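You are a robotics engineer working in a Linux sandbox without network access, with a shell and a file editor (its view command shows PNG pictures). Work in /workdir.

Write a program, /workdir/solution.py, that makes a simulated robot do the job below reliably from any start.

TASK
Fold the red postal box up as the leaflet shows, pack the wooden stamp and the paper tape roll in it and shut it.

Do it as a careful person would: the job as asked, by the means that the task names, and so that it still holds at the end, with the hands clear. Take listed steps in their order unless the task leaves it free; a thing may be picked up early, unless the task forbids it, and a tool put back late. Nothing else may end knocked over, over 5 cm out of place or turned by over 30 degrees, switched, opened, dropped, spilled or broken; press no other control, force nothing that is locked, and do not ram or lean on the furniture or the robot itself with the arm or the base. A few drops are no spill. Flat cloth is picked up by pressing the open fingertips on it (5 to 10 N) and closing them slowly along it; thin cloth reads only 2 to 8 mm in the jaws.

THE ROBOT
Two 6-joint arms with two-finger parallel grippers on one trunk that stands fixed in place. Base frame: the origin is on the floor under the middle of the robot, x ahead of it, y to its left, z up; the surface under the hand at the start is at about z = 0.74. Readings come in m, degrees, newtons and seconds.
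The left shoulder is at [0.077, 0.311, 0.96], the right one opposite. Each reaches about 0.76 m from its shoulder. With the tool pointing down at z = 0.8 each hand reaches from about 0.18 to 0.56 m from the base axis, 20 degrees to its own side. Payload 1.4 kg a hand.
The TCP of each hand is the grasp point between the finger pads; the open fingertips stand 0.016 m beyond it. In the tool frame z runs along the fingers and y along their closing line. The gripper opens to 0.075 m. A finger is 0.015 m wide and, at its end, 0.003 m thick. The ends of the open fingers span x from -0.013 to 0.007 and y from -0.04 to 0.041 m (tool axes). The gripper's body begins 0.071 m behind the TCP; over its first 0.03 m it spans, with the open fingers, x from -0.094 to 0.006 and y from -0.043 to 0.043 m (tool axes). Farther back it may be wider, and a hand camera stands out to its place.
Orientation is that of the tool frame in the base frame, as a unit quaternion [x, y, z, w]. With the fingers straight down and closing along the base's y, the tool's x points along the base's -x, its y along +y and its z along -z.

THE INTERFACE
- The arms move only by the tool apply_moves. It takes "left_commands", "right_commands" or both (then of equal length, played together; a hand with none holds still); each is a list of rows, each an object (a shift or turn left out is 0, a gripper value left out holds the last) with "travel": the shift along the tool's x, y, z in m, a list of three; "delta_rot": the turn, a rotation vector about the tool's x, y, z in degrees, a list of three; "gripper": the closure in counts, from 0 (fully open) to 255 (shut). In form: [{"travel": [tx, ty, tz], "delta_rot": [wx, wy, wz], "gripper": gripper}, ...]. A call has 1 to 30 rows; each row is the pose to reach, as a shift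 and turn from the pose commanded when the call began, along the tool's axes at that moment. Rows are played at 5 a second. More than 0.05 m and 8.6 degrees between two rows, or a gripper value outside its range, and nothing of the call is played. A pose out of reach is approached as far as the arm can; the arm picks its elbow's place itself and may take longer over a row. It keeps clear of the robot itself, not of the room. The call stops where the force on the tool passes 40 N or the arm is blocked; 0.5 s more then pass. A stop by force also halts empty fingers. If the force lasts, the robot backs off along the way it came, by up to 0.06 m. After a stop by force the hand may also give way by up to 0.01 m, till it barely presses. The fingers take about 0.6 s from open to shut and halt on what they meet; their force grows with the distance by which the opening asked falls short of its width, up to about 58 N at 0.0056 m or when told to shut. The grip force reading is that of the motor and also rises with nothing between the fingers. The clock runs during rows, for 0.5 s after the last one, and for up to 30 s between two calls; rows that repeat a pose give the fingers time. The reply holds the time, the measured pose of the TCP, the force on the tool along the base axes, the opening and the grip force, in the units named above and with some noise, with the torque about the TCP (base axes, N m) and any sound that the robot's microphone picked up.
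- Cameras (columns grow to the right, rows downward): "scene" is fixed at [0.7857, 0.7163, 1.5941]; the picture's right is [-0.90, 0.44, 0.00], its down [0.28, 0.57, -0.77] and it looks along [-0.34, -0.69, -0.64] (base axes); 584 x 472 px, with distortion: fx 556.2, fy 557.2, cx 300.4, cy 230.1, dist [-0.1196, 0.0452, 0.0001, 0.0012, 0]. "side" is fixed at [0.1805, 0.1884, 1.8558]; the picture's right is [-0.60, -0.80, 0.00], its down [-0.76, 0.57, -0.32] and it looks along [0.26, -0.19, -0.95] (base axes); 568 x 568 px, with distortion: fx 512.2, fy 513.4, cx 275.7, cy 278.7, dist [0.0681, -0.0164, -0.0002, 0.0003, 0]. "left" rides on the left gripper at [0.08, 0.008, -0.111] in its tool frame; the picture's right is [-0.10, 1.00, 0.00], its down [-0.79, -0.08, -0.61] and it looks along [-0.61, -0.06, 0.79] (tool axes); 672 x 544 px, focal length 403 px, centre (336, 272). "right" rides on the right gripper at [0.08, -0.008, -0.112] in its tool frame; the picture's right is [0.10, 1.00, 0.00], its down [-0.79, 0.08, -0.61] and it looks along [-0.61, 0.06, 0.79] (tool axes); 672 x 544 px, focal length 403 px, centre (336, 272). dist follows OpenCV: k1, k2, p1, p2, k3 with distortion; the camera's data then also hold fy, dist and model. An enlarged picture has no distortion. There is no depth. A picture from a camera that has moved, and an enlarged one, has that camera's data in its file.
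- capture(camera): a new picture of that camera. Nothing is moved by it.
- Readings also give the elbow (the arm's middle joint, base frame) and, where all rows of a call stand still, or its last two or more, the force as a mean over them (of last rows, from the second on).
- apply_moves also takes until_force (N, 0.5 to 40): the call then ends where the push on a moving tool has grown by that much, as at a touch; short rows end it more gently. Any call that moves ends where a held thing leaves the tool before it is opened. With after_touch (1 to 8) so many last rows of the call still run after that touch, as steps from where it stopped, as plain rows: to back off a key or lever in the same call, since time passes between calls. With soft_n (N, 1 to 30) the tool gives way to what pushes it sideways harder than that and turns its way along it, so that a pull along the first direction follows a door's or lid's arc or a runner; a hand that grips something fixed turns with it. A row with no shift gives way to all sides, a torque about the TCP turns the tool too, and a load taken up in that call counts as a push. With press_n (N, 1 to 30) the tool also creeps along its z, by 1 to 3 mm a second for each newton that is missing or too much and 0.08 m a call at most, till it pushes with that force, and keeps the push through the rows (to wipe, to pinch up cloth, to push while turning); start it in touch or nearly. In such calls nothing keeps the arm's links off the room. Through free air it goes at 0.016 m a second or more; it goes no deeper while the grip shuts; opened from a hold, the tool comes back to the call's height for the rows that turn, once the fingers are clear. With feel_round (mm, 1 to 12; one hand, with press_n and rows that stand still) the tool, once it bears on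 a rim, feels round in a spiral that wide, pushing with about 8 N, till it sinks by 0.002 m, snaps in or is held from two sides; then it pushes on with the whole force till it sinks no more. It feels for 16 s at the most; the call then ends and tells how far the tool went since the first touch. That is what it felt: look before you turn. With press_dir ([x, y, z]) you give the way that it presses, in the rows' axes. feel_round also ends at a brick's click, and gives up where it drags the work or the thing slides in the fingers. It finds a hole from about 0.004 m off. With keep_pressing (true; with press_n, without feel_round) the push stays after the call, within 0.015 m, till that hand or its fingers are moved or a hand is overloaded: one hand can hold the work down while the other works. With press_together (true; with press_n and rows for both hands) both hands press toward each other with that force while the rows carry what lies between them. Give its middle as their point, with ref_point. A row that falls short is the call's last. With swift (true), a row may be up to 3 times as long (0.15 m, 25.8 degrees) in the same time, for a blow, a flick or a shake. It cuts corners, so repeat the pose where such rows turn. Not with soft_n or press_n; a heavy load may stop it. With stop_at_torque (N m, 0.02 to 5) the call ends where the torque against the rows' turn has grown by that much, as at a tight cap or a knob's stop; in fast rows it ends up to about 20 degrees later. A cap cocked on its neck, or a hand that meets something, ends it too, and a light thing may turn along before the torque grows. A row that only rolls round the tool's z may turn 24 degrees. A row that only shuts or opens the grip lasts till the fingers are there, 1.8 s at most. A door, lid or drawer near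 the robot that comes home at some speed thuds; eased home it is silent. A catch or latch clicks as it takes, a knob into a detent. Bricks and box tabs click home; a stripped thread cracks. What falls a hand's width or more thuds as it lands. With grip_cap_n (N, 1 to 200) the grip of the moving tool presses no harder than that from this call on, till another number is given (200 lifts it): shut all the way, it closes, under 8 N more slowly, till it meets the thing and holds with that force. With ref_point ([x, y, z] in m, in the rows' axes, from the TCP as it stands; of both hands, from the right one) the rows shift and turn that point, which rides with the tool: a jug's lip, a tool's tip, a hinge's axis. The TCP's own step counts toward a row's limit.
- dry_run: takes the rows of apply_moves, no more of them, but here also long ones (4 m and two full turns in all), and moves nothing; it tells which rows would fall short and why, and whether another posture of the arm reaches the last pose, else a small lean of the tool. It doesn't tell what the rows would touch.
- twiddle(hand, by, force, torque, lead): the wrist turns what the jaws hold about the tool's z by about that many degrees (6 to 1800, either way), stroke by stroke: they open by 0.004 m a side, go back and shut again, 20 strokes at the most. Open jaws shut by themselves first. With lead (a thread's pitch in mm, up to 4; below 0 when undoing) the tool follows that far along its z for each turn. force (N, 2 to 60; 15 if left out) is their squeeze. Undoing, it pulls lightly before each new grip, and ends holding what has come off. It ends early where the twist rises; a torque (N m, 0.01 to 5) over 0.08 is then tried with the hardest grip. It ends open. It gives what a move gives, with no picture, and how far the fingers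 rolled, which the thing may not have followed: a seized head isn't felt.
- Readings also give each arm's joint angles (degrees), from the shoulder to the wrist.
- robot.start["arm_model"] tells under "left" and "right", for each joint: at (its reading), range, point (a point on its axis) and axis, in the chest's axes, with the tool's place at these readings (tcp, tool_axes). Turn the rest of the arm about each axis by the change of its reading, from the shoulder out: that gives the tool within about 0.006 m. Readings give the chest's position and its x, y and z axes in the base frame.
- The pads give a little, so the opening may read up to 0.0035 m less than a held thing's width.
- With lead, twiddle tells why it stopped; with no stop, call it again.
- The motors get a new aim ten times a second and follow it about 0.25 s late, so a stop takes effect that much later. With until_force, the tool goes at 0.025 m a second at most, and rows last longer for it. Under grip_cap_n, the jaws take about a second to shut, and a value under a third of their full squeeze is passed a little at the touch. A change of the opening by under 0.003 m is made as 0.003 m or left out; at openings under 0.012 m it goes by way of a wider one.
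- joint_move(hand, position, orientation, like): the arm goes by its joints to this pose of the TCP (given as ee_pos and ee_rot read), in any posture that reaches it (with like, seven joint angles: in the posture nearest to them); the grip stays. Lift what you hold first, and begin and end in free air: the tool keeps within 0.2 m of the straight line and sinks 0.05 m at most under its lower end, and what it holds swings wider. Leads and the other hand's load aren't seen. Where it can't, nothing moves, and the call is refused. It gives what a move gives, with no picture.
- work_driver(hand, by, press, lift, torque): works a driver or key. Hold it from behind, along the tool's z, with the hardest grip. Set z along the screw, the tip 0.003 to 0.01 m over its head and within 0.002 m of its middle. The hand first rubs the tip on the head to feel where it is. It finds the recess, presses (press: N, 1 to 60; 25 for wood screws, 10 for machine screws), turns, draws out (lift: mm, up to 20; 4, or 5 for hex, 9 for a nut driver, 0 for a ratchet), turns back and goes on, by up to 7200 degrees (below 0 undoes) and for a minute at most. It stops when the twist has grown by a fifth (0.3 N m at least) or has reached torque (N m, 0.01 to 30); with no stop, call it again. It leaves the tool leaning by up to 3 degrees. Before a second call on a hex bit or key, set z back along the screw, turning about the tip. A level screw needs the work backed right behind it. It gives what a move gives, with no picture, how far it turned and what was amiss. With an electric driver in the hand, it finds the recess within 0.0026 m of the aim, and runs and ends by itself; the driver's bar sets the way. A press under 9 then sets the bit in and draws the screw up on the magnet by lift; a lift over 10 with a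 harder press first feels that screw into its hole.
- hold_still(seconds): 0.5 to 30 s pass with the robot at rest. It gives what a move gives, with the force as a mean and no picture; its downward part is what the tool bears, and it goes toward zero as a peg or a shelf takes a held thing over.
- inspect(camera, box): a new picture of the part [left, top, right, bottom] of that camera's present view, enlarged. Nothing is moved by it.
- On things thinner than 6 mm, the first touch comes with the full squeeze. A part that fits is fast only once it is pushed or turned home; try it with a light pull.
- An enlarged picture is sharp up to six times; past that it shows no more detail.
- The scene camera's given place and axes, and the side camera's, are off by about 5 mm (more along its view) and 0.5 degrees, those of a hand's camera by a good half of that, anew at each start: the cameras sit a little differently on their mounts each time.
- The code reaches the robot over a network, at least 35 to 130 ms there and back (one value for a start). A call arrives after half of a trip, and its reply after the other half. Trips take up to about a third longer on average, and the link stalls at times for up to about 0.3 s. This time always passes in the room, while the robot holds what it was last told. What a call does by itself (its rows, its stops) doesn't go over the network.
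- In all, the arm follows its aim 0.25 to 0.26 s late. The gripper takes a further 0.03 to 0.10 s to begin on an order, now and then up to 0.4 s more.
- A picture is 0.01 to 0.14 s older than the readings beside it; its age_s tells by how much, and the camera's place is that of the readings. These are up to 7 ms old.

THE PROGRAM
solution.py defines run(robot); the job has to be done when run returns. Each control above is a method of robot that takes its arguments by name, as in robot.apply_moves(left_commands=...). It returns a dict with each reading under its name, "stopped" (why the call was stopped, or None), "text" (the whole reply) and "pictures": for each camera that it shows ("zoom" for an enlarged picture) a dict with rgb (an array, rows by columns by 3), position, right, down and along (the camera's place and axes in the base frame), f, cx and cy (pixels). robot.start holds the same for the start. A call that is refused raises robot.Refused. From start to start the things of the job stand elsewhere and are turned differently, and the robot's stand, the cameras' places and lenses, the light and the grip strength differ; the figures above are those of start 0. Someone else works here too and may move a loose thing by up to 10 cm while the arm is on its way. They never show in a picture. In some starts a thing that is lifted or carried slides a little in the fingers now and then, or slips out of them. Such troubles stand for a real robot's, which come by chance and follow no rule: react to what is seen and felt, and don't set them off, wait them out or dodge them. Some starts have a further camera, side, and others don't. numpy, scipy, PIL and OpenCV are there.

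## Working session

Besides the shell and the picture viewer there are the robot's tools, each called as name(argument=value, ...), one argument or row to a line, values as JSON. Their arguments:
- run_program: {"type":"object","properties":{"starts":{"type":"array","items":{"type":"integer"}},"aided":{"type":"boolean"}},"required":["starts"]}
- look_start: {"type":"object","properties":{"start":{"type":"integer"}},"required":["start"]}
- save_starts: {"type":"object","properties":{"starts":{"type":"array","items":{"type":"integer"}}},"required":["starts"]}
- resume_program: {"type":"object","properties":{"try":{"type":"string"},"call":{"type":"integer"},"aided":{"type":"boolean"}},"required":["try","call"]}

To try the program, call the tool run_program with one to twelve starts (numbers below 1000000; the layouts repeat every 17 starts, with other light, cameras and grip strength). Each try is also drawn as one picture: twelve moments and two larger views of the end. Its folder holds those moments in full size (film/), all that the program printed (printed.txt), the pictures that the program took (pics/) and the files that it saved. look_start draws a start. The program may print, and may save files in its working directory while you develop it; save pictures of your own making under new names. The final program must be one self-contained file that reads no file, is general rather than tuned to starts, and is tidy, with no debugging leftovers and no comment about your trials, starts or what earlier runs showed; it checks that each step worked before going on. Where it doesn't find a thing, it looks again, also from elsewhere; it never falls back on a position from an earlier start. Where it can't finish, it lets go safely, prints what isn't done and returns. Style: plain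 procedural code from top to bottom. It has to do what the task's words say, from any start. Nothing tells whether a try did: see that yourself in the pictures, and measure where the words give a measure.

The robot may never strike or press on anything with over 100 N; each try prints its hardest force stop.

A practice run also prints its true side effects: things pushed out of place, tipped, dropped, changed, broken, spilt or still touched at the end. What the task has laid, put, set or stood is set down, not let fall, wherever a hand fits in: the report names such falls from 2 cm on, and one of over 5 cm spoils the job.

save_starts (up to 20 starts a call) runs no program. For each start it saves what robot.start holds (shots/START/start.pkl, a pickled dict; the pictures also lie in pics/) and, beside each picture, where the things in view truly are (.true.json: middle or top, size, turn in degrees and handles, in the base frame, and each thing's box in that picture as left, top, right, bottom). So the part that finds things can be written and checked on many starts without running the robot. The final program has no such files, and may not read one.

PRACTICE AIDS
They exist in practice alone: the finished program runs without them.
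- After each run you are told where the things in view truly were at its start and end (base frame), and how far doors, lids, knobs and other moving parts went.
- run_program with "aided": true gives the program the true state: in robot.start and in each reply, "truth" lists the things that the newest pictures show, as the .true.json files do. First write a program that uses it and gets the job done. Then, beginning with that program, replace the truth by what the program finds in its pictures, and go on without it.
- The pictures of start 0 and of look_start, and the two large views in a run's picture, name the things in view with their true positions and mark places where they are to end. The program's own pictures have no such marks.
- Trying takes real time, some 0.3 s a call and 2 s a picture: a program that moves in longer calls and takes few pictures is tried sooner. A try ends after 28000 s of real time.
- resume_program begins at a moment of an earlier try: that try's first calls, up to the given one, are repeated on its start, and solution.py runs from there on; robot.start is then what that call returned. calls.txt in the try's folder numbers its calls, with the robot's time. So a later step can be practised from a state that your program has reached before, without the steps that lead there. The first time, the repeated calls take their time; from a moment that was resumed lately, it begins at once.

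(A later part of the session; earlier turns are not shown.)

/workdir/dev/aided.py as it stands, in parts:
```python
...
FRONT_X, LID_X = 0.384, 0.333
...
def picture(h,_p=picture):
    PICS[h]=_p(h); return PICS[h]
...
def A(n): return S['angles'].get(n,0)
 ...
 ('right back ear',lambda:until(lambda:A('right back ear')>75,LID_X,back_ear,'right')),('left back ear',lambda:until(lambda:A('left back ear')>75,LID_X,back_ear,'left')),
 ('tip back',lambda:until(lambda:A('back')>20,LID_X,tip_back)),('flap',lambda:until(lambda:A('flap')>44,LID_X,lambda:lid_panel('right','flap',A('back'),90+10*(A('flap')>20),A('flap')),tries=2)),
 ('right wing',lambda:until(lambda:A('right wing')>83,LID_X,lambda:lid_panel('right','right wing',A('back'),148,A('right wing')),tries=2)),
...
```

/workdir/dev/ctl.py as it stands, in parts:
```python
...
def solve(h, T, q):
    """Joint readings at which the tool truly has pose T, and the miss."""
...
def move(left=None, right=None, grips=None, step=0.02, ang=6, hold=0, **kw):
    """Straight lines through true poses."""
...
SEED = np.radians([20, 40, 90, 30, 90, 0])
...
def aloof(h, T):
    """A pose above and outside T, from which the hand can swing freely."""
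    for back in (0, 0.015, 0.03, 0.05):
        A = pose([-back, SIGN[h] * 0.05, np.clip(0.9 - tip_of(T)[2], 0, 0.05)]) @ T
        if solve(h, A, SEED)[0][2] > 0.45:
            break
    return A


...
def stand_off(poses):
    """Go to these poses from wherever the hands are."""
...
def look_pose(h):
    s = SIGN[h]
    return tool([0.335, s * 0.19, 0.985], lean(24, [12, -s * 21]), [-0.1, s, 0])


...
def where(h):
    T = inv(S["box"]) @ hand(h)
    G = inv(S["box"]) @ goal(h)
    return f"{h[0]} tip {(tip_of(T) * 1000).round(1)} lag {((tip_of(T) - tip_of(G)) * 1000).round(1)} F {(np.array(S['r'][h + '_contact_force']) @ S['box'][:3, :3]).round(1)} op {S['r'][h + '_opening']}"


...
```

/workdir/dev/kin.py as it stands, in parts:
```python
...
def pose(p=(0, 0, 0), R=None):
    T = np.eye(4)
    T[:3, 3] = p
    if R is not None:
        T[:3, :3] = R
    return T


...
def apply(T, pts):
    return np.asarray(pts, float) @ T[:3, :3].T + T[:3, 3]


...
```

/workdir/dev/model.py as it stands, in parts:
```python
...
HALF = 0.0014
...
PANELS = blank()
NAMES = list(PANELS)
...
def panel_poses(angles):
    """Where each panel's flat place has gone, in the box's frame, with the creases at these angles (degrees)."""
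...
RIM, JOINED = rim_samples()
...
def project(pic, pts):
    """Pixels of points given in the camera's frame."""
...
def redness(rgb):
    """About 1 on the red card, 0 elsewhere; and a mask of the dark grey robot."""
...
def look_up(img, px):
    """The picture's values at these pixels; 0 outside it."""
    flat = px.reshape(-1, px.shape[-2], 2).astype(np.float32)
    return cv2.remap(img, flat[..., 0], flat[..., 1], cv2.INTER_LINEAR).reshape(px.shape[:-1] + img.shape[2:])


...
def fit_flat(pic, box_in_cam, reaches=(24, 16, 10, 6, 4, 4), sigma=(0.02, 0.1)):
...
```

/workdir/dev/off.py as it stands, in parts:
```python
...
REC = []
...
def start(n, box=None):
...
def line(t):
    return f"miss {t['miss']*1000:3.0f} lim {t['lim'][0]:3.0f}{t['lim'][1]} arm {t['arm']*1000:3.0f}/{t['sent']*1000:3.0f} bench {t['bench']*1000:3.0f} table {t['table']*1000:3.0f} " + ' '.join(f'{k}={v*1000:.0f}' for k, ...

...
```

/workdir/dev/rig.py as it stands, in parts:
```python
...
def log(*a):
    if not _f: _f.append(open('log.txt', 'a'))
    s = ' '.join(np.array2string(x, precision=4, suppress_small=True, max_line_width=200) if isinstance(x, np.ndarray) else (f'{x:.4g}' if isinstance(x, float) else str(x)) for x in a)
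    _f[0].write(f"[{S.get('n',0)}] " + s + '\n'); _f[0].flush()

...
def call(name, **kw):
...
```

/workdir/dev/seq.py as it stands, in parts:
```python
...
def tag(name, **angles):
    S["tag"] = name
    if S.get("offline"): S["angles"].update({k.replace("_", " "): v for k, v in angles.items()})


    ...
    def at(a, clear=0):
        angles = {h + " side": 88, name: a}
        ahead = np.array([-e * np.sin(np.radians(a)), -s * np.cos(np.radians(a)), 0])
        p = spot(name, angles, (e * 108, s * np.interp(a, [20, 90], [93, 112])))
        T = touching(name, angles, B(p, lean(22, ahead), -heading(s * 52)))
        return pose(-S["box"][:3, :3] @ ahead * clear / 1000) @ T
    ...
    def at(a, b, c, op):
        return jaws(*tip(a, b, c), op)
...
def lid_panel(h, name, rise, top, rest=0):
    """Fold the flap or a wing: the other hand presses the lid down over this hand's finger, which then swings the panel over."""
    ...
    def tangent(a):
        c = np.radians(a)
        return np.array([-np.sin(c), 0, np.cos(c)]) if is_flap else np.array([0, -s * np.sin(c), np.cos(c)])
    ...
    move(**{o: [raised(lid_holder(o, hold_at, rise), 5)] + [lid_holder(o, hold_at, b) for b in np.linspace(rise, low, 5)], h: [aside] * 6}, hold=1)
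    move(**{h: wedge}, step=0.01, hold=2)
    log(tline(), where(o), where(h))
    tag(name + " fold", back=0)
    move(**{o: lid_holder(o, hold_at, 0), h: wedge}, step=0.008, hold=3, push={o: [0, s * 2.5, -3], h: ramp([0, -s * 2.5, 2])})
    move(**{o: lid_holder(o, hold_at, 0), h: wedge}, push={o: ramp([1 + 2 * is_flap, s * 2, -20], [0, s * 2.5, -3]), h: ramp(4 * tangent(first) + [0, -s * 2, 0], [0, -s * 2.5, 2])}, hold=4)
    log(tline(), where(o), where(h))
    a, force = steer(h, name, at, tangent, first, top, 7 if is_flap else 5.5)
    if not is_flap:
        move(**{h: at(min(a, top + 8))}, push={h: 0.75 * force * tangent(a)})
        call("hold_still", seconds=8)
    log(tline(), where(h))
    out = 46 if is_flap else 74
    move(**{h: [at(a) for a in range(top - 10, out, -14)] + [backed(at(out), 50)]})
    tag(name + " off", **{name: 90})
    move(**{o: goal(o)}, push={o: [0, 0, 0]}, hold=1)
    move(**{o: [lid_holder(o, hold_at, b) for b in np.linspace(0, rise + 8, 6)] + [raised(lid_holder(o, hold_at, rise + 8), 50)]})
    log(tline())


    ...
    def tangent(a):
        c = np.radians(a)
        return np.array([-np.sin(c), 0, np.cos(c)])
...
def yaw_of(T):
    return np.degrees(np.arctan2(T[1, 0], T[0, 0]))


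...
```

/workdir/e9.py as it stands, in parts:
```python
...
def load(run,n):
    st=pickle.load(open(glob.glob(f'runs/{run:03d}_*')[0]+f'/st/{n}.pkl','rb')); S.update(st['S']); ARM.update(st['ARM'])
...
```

```bash
cd /workdir; cat chk.py; cat e21.py | head -30; cat > e22.py <<'E'
from chk import *
from seq import *
st=pickle.load(open('runs/055_start28/st/243.pkl','rb'))
start(0,(0.333,0,0)); print(np.degrees(ARM['right']['range']).round().tolist())
print(st['S']['box'][:2,3],yaw_of(st['S']['box']),np.degrees(st['S']['cal']['right'][:6]).round(1))
S['cal']=st['S']['cal']; S['box']=st['S']['box']; ARM.update(st['ARM'])
def lk(): seq.tag('look'); seq.stand_off({h:look_pose(h) for h in HANDS})
lk(); REC.clear(); seq.lid_panel('right','flap',28,90)
print(S['misses'])
for r in REC:
    if r['last']: print(r['tag'],r['call'],np.degrees(r['q']['right']).round(),np.degrees(r['q']['left']).round())
E
python3 e22.py
```

```text
import sys; sys.path.insert(0,'dev')
import off, seq
from off import *
patch(seq)
def run(n,f,box=None,panels=False):
    start(n,box); f(); return report(panels)
def table(f,ns=range(17)):
    for n in ns:
        t=run(n,f); worst={k:min(v[k] for v in t.values()) for k in ('arm','sent','bench','table','lim')}; worst['miss']=max(v['miss'] for v in t.values()); worst['pan']={}
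        print(n,S['box'][:2,3].round(2),line(worst),[k for k,v in t.items() if v['miss'] or v['lim'][0]<2 or v['sent']<0.01 or v['bench']<0.008])
from e13 import *
import inspect
src=inspect.getsource(seq.shut)
for v,ln,sd,ah in ((50,42,28,8),(36,42,28,8),(36,48,28,8),(36,42,35,8),(36,46,34,8),(40,46,34,4),(40,46,34,12)):
    t=src.replace('(86, s * 50, 5)',f'(86, s * {v}, 5)').replace('lean(42, [0, s])',f'lean({ln}, [0, s])').replace('28, np.linalg',f'{sd}, np.linalg').replace('tilt, 28, op',f'tilt, {sd}, op').replace('[46, 36, 28]',f'[46, 36, {sd}]').replace('turn([0, 1, 0], 8)',f'turn([0, 1, 0], {ah})')
    exec(t,seq.__dict__); print(v,ln,sd,ah); ev('shut',cals[::2])
[[-148.0, 173.0], [-88.0, 118.0], [2.0, 175.0], [-88.0, 88.0], [2.0, 178.0], [-118.0, 118.0]]
[ 0.33332971 -0.00265916] 2.0618707252355266 [ 0.9 -1.1  0.8 -1.5  0.5 -1.2]
[('flap', np.float64(0.021523609348578766))]
flap 1 [-1. 73. 29. 60. 41. 15.] [16. 37. 77. 43. 74. 68.]
flap 2 [ 4. 77. 31. 48. 43. 22.] [22. 43. 79. 34. 76. 74.]
flap 3 [ 7. 83. 34. 37. 45. 26.] [22. 54. 80. 22. 76. 74.]
flap 4 [11. 84. 32. 34. 46. 30.] [22. 54. 80. 22. 76. 74.]
flap fold 5 [11. 84. 32. 34. 46. 30.] [22. 57. 79. 20. 76. 74.]
flap fold 6 [11. 84. 32. 34. 46. 30.] [22. 57. 79. 20. 76. 74.]
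flap fold 7 [11. 80. 38. 32. 47. 30.] [22. 57. 79. 20. 76. 74.]
flap fold 8 [11. 78. 42. 30. 47. 30.] [22. 57. 79. 20. 76. 74.]
flap fold 9 [11. 75. 46. 29. 47. 30.] [22. 57. 79. 20. 76. 74.]
flap fold 10 [11. 73. 50. 28. 47. 30.] [22. 57. 79. 20. 76. 74.]
flap fold 11 [11. 72. 52. 27. 48. 30.] [22. 57. 79. 20. 76. 74.]
flap fold 12 [ 7. 73. 47. 33. 45. 26.] [22. 57. 79. 20. 76. 74.]
flap off 13 [ 7. 73. 47. 33. 45. 26.] [22. 57. 79. 20. 76. 74.]
flap off 14 [ 7. 73. 47. 33. 45. 26.] [23. 40. 80. 36. 76. 75.]
```

```bash
cd /workdir; python3 - <<'E'
import re
s=open('dev/ctl.py').read()
s=s.replace("""        if solve(h, A, SEED)[0][2] > 0.45:
            break""","""        q, miss = solve(h, A, SEED)
        if q[2] > 0.45 and miss < 1e-4:
            break""")
open('dev/ctl.py','w').write(s)
s=open('dev/seq.py').read()
s=s.replace("""    if not is_flap:
        move(**{h: at(min(a, top + 8))}, push={h: 0.75 * force * tangent(a)})
        call("hold_still", seconds=8)
""","""    move(**{h: at(min(a, top + 8))}, push={h: 0.75 * force * tangent(a)})
    call("hold_still", seconds=np.interp(a, [112, 124], [4, 0.5]) if is_flap else 8)
""")
open('dev/seq.py','w').write(s)
s=open('dev/aided.py').read()
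s=s.replace("A('flap')>44,LID_X,lambda:lid_panel('right','flap',A('back'),90+10*(A('flap')>20)","A('flap')>56,LID_X,lambda:lid_panel('right','flap',A('back'),110+6*(A('flap')>40)")
open('dev/aided.py','w').write(s)
E
python3 e22.py | head -4; cat v0.py v1.py; ls runs/05[2-5]_start*/look_*.pkl | wc -l; ls runs/055_start20/look*; ls runs/055_start20/pics | head -80 | tr '\n' ' '
```

```text
[[-148.0, 173.0], [-88.0, 118.0], [2.0, 175.0], [-88.0, 88.0], [2.0, 178.0], [-118.0, 118.0]]
[ 0.33332971 -0.00265916] 2.0618707252355266 [ 0.9 -1.1  0.8 -1.5  0.5 -1.2]
[]
flap 1 [-1. 69. 36. 57. 41. 15.] [16. 37. 77. 43. 74. 68.]
import sys; sys.path.insert(0,'dev')
from ctl import *
ims=[]
for f in sys.argv[1:]:
    L=pickle.load(open(f,'rb'))
    ims.append(np.hstack([L['pics'][h]['rgb'][:340,:,::-1] for h in HANDS]))
cv2.imwrite('pics/a.png',np.vstack(ims))
import sys; sys.path.insert(0,'dev')
from ctl import *
import json,time
def pic_of(f):
    j=json.load(open(f[:-4]+'.json')); j['rgb']=cv2.imread(f)[...,::-1].copy(); return j
if __name__=='__main__':
  print(json.load(open('runs/050_start5/pics/005_left.json')))
  for d in sorted(glob.glob('runs/050*')):
    calls=[l.split() for l in open(d+'/calls.txt')]
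    caps=[int(c[0]) for c in calls if c[-1]=='capture']
    fs=sorted(f for f in glob.glob(d+'/pics/*.png') if ('left' in f or 'right' in f) and '000' not in f.split('/')[-1])
    out=[]
    for n,f in zip(caps,fs):
        if n>36: break
        st=pickle.load(open(f'{d}/st/{n-1}.pkl','rb')); S.update(st['S']); ARM.update(st['ARM'])
        h='left' if 'left' in f else 'right'; pic=pic_of(f)
        g=inv(meas(h)@S['mount'][h])@S['box']
        t=time.time(); T=aim_at_flat(pic,g); t=time.time()-t
        T,k,res,_=fit_flat(pic,T); out.append(f'{k}/{res:.2f}/{np.degrees(np.linalg.norm(rotvec(T[:3,:3]@g[:3,:3].T))):.0f}')
    print(d[5:],*out,round(t,2))
326
runs/055_start20/look_035.pkl
runs/055_start20/look_050.pkl
runs/055_start20/look_084.pkl
runs/055_start20/look_101.pkl
runs/055_start20/look_118.pkl
runs/055_start20/look_129.pkl
runs/055_start20/look_142.pkl
runs/055_start20/look_155.pkl
runs/055_start20/look_168.pkl
runs/055_start20/look_197.pkl
runs/055_start20/look_208.pkl
runs/055_start20/look_221.pkl
runs/055_start20/look_234.pkl
runs/055_start20/look_246.pkl
runs/055_start20/look_265.pkl
runs/055_start20/look_276.pkl
runs/055_start20/look_298.pkl
runs/055_start20/look_320.pkl
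runs/055_start20/look_336.pkl
runs/055_start20/look_353.pkl
runs/055_start20/look_378.pkl
000_left.json 000_left.png 000_right.json 000_right.png 000_scene.json 000_scene.png 000_side.json 000_side.png 002_zoom.json 002_zoom.png 005_left.json 005_left.png 007_left.json 007_left.png 010_left.json 010_left.png 012_left.json 012_left.png 016_right.json 016_right.png 019_right.json 019_right.png 021_right.json 021_right.png 024_right.json 024_right.png 026_zoom.json 026_zoom.png 027_zoom.json 027_zoom.png 043_left.json 043_left.png 044_right.json 044_right.png 062_left.json 062_left.png 063_right.json 063_right.png 067_left.json 067_left.png 069_left.json 069_left.png 072_left.json 072_left.png 074_left.json 074_left.png 077_left.json 077_left.png 079_left.json 079_left.png 082_left.json 082_left.png 086_right.json 086_right.png 088_right.json 088_right.png 091_right.json 091_right.png 093_right.json 093_right.png 095_right.json 095_right.png 098_right.json 098_right.png 100_right.json 100_right.png 104_left.json 104_left.png 105_right.json 105_right.png 125_left.json 125_left.png 126_right.json 126_right.png 145_left.json 145_left.png 146_right.json 146_right.png 158_left.json 158_left.png 
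```

```bash
cd /workdir; python3 v0.py runs/055_start20/look_{129,168,197}.pkl; cp pics/a.png pics/b.png;  python3 v0.py runs/055_start25/look_*.pkl >/dev/null; python3 v0.py $(ls runs/055_start20/look_{246,353,378}.pkl)
```

```text
(no output)
```

View /workdir/pics/b.png

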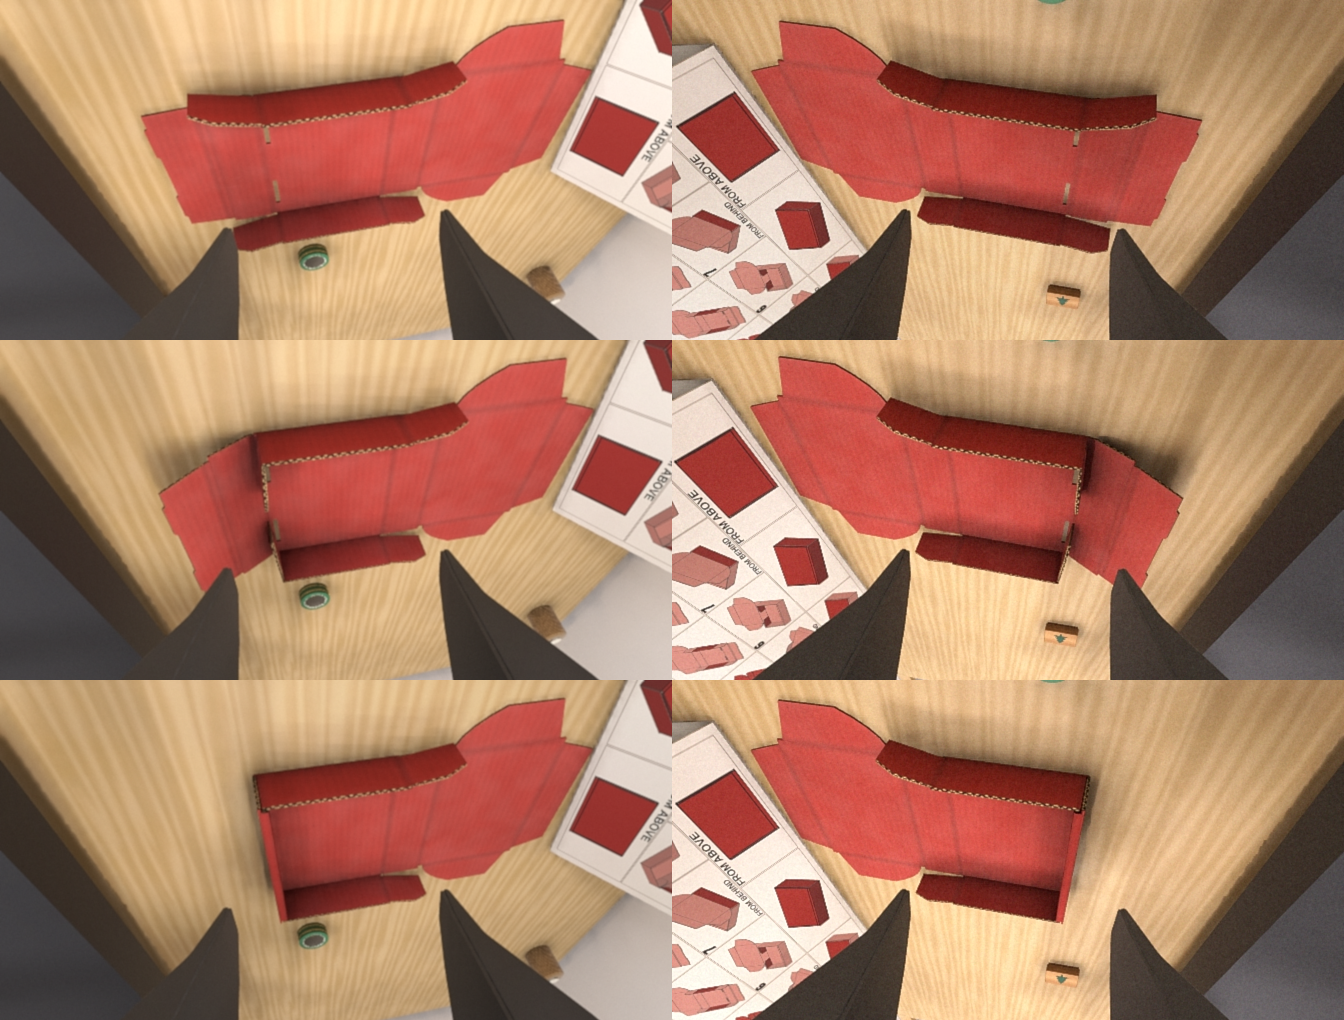

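View /workdir/pics/a.png

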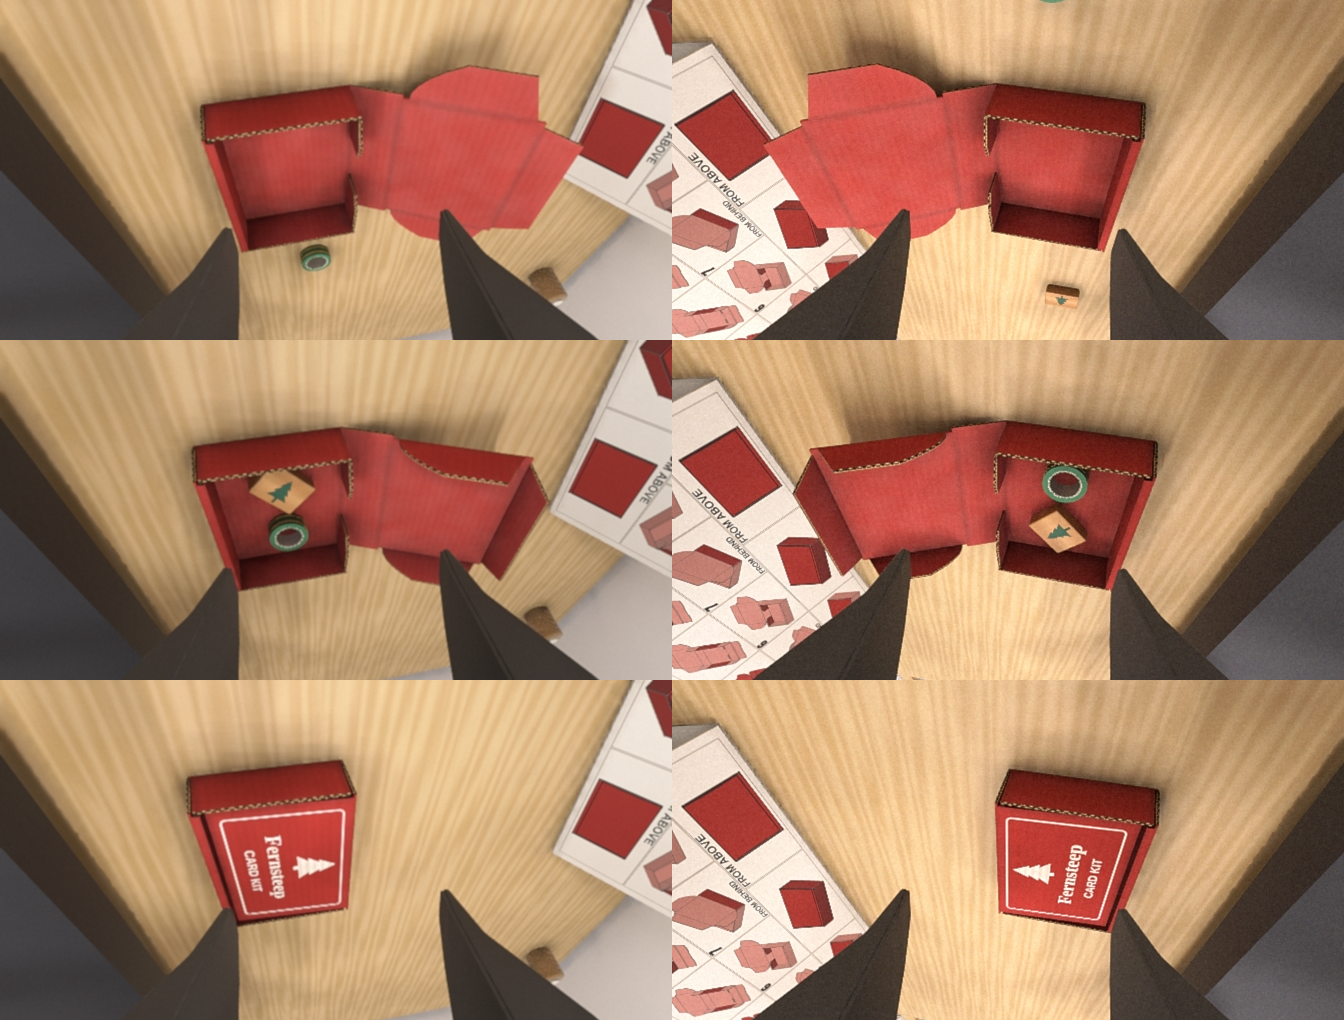

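```bash
cd /workdir; cat > dev/track.py <<'E'
from ctl import *


def owner_map():
    """Which panel each half millimetre of the flat blank belongs to."""
    img = np.full((1000, 600), -1, np.int16)
    for i, n in enumerate(NAMES):
        cv2.fillPoly(img, [np.round((PANELS[n][3][:, ::-1] * 2000 + [300, 400]) * 8).astype(np.int32)], i, cv2.LINE_8, 3)
    return img


def rides_on(panel, crease):
    return panel is not None and (panel == crease or rides_on(PANELS[panel][0], crease))


OWNER = owner_map()
RIDES = np.array([[rides_on(n, k) for k in NAMES] for n in NAMES])
EDGE, EDGE_CUT = RIM[::2], ~JOINED[::2]
EDGE_PANEL = EDGE[:, 0].astype(int)


def first_hit(poses, eye, rays):
    """For rays from the eye (box frame): at how many ray lengths they first meet the card, and on which panel."""
    e = np.einsum("kji,kj->ki", poses[:, :3, :3], eye - poses[:, :3, 3])[:, None]
    d = rays @ poses[:, :3, :3]
    t = (HALF + HALF * np.sign(e[..., 2] - HALF) - e[..., 2]) / np.where(np.abs(d[..., 2]) < 1e-9, 1e-9, d[..., 2])
    cell = np.clip((e[..., :2] + t[..., None] * d[..., :2]) * 2000 + [400.5, 300.5], 0, [999, 599]).astype(int)
    t[(OWNER[cell[..., 0], cell[..., 1]] != np.arange(len(NAMES))[:, None]) | (t < 0)] = np.inf
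    return t.min(0), t.argmin(0)


def edges_in_view(angles, eye):
    """Edge points that an eye (box frame) sees: panel, place, way along, and whether red ends there or only its shade changes."""
    poses = np.array(list(panel_poses(angles).values()))
    P = poses[EDGE_PANEL]
    normal, out = P[:, :3, 2], np.einsum("nij,nj->ni", P[:, :3, :2], EDGE[:, 3:5])
    mid = np.einsum("nij,nj->ni", P[:, :3, :2], EDGE[:, 1:3]) + P[:, :3, 3] + HALF * normal
    face = normal * np.sign(((eye - mid) * normal).sum(1))[:, None]
    place = mid + HALF * face
    t, behind = first_hit(poses, eye, place + 0.002 * out - eye)
    rim_shows = EDGE_CUT & (((eye - place) * out).sum(1) > 0.3 * np.linalg.norm(eye - place, axis=1))
    red_ends = np.isinf(t) | rim_shows
    keep = (t > 0.988) & (red_ends | (np.abs((normal * poses[behind, :3, 2]).sum(1)) < 0.85))
    return EDGE_PANEL[keep], place[keep], np.cross(face, out)[keep], red_ends[keep]


def make_view(pic, camera):
    """A picture with its camera's pose, and its slopes of redness and of shade at three degrees of blur."""
    red, grey = redness(pic["rgb"])
    level = np.percentile(red[red > 0.25], 50) if (red > 0.25).any() else 0.5
    maps = np.dstack([np.clip(red / level, 0, 1), np.log(pic["rgb"][..., 0] + np.float32(12)) * 2]).astype(np.float32)
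    free = cv2.erode(cv2.copyMakeBorder(1 - grey[2:-2, 2:-2], 2, 2, 2, 2, cv2.BORDER_CONSTANT), np.ones((3, 3))).astype(np.float32)
    slopes = {}
    for blur in (1, 2, 4):
        soft = cv2.GaussianBlur(maps * free[..., None], (0, 0), blur) / (cv2.GaussianBlur(free, (0, 0), blur)[..., None] + 1e-4)
        slopes[blur] = np.dstack([cv2.Sobel(soft, cv2.CV_32F, dx, 1 - dx) for dx in (1, 0)]) * free[..., None] * np.float32(np.hypot(blur, 1) * 0.31)
    return dict(pic=pic, to_cam=inv(camera), eye=camera[:3, 3], slopes=slopes, free=free)


def edge_pixels(view, box, angles):
    """The visible edge points, with their pixels and the outward direction in the picture."""
    panel, place, along, red_ends = edges_in_view(angles, apply(inv(box), view["eye"]))
    T = view["to_cam"] @ box
    px = project(view["pic"], apply(T, place))
    step = project(view["pic"], apply(T, place + 0.006 * along)) - px
    length = np.linalg.norm(step, axis=1)
    return dict(panel=panel, place=place, px=px, out=np.c_[-step[:, 1], step[:, 0]] / (length[:, None] + 1e-9), red_ends=red_ends,
                weight=np.where(red_ends, 1, 0.5) * np.minimum(length / 6, 1))


def edge_strength(view, edges, px, blur):
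    """How much the picture at these pixels looks like the edges expected there."""
    g = look_up(view["slopes"][blur], px)
    nx, ny = edges["out"].T
    return np.where(edges["red_ends"], -(g[..., 0] * nx + g[..., 2] * ny), np.abs(g[..., 1] * nx + g[..., 3] * ny))


def edge_score(view, edges, px, blur):
    return (np.clip(edge_strength(view, edges, px, blur), -0.2, 0.7) - 0.15 * look_up(view["free"], px)) @ edges["weight"]


def match(views, box, angles, blur=2):
    return sum(edge_score(v, e, e["px"], blur) for v in views for e in [edge_pixels(v, box, angles)])


def nudged(box, x, y, yaw):
    return box @ pose([x, y, 0], rot([0, 0, yaw]))


def search_place(views, box, angles, step, n, blur):
    """The best of a grid of shifts and turns of the box."""
    grid = np.mgrid[-n:n + 1, -n:n + 1, -n:n + 1].reshape(3, -1).T * [step, step, step * 7]
    c, s = np.cos(grid[:, 2:]), np.sin(grid[:, 2:])
    score = 0
    for v in views:
        e = {k: a[::3] for k, a in edge_pixels(v, box, angles).items()}
        x, y, z = e["place"].T
        moved = np.stack([c * x - s * y + grid[:, :1], s * x + c * y + grid[:, 1:2], 0 * c + z], -1)
        score = score + edge_score(v, e, project(v["pic"], apply(v["to_cam"] @ box, moved)), blur)
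    return nudged(box, *grid[np.argmax(score)])


def refine(views, box, angles, loose, reaches=(7, 5, 3, 3)):
    """Fit the box's place and its creases to the nearest edges; a crease is taken to be off by so many degrees as loose tells."""
    angles = {n: angles.get(n, 0.0) for n in NAMES[1:]}
    start = np.radians(list(angles.values()))
    prior = 1 / np.r_[0.05, 0.05, 0.5, np.radians([loose.get(n, 0.5) for n in angles])] ** 2
    for reach in reaches:
        poses = panel_poses(angles)
        hinge = np.array([apply(poses[n], PANELS[n][1]) for n in angles])
        axis = np.array([poses[n][:3, :3] @ PANELS[n][2] for n in angles])
        rows, gaps, weights = [], [], []
        for v in views:
            e = edge_pixels(v, box, angles)
            s = np.arange(-reach, reach + 0.1, 0.5)[:, None]
            strength = edge_strength(v, e, e["px"] + s[..., None] * e["out"], 1)
            k = np.argmax(strength * np.exp(-0.5 * (s / reach) ** 2), 0).clip(1, len(s) - 2)
            a, b, c = (strength[k + j, np.arange(len(k))] for j in (-1, 0, 1))
            gaps.append(s[k, 0] + 0.25 * np.clip((a - c) / np.minimum(a - 2 * b + c, -1e-6), -2, 2))
            weights.append(e["weight"] ** 2 * np.clip(b * 4 - 0.4, 0, 1))
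            X = e["place"]
            moves = np.concatenate([np.stack([0 * X + [1, 0, 0], 0 * X + [0, 1, 0], np.cross([0, 0, 1], X)], 1),
                                    np.cross(axis, X[:, None] - hinge) * RIDES[e["panel"], 1:, None]], 1)
            shifted = project(v["pic"], apply(v["to_cam"] @ box, X[:, None] + 1e-5 * moves))
            rows.append(((shifted - e["px"][:, None]) * e["out"][:, None]).sum(2) / 1e-5)
        J, gap, weight = np.vstack(rows), np.concatenate(gaps), np.concatenate(weights)
        so_far, x = np.r_[0, 0, 0, np.radians(list(angles.values())) - start], np.zeros(J.shape[1])
        for _ in range(4):
            w = weight / (1 + ((gap - J @ x) / (reach / 4)) ** 2) / reach
            x = np.linalg.solve(J.T @ (J * w[:, None]) + np.diag(prior), J.T @ (w * gap) - prior * so_far)
        box = nudged(box, *x[:3])
        angles = {n: a + np.degrees(d) for (n, a), d in zip(angles.items(), x[3:])}
    return box, angles


def agreement(views, box, angles):
    """The share of the expected red edges that the pictures show."""
    found = total = 0
    for v in views:
        e = edge_pixels(v, box, angles)
        w = e["weight"] * e["red_ends"] * look_up(v["free"], e["px"])
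        found, total = found + w @ (edge_strength(v, e, e["px"], 2) > 0.2), total + w.sum()
    return found / (total + 1)


def track(views, box, guesses, spans):
    """The box's place and creases: from the best of these guesses, with the creases in spans tried over those ranges."""
    results = []
    for angles in guesses:
        at = search_place(views, box, angles, 0.006, 6, 4)
        at = search_place(views, at, angles, 0.002, 2, 2)
        for _ in range(1 + (len(spans) > 1)):
            for n, (lo, hi) in spans.items():
                angles = max((dict(angles, **{n: a}) for a in np.arange(lo, hi + 1, 3.0)), key=lambda a: match(views, at, a))
        at, angles = refine(views, at, angles, {n: 10 if n in spans else 1.5 for n in NAMES})
        results.append((match(views, at, angles, 1), at, angles))
    _, box, angles = max(results, key=lambda r: r[0])
    return box, angles, agreement(views, box, angles)
E
cat > v2.py <<'E'
import sys,time; sys.path.insert(0,'dev')
from track import *
def load(d):
    Ls=[(f,pickle.load(open(f,'rb'))) for f in sorted(glob.glob(d+'/look_*.pkl'))]
    k=[i for i,(f,L) in enumerate(Ls) if L['name']=='flat']
    if not k: return []
    L=Ls[k[0]][1]; fix={}
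    for h in HANDS:
        seen,n,res,_=fit_flat(L['pics'][h],inv(L['cams'][h])@L['box'],(10,6,4,4),(0.002,0.006))
        fix[h]=inv(L['cams'][h])@L['box']@inv(seen)
    for f,L in Ls[k[0]:]: L['cams']={h:L['cams'][h]@fix[h] for h in HANDS}
    return Ls[k[0]:]
def overlay(views,box,angles):
    ims=[]
    for v in views:
        im=cv2.resize(np.ascontiguousarray(v['pic']['rgb'][...,::-1]),None,fx=2,fy=2); e=edge_pixels(v,box,angles)
        for p,r,o in zip(e['px'],e['red_ends'],e['out']):
            p=(p+0.25)*2; cv2.line(im,tuple((p*8).astype(int).tolist()),tuple(((p+4*o)*8).astype(int).tolist()),(255,0,0) if r else (0,255,0),1,cv2.LINE_AA,3)
        x0,y0=(e['px'].min(0)*2-20).clip(0).astype(int); ims.append(cv2.copyMakeBorder(im,0,600,0,900,cv2.BORDER_CONSTANT)[y0:y0+480,x0:x0+900])
    return np.hstack(ims)
if __name__=='__main__':
    Ls=dict(load(sys.argv[1])); ims=[]
    for n in sys.argv[2:]:
        L=Ls[f'{sys.argv[1]}/look_{n}.pkl']; t=time.time(); views=[make_view(L['pics'][h],L['cams'][h]) for h in HANDS]; t1=time.time()
        b,a=refine(views,L['box'],L['angles'],{n:10 for n in NAMES}); D=inv(L['box'])@b
        print(L['name'],(D[:2,3]*1000).round(1),np.degrees(D[1,0]).round(2),{k:round(v-L['angles'].get(k,0)) for k,v in a.items() if abs(v-L['angles'].get(k,0))>1.5},agreement(views,b,a),t1-t,time.time()-t1)
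        ims.append(overlay(views,b,a))
    cv2.imwrite('pics/a.png',np.vstack(ims))
E
python3 v2.py runs/055_start20 168 353 378
```

```text
tip_front  [0.6 0.6] -0.06 {'front': -3, 'top': 4, 'back': -3, 'lid': 4, 'left front ear': 2, 'left wing': -2, 'right wing': -2} 0.9593332081147952 0.12991023063659668 0.028126955032348633
shift_thing right [ 0.5 -2.1] 0.44 {'left front ear': -6, 'right side': 3, 'right front ear': -9, 'right back ear': 2} 0.9234377372466811 0.13833141326904297 0.02632737159729004
shut  [-0.1 -0.9] -0.17 {'top': 2, 'left front ear': -7, 'left back ear': 8, 'right front ear': -7, 'right back ear': -11} 0.9212001952428158 0.12795019149780273 0.025957107543945312
```

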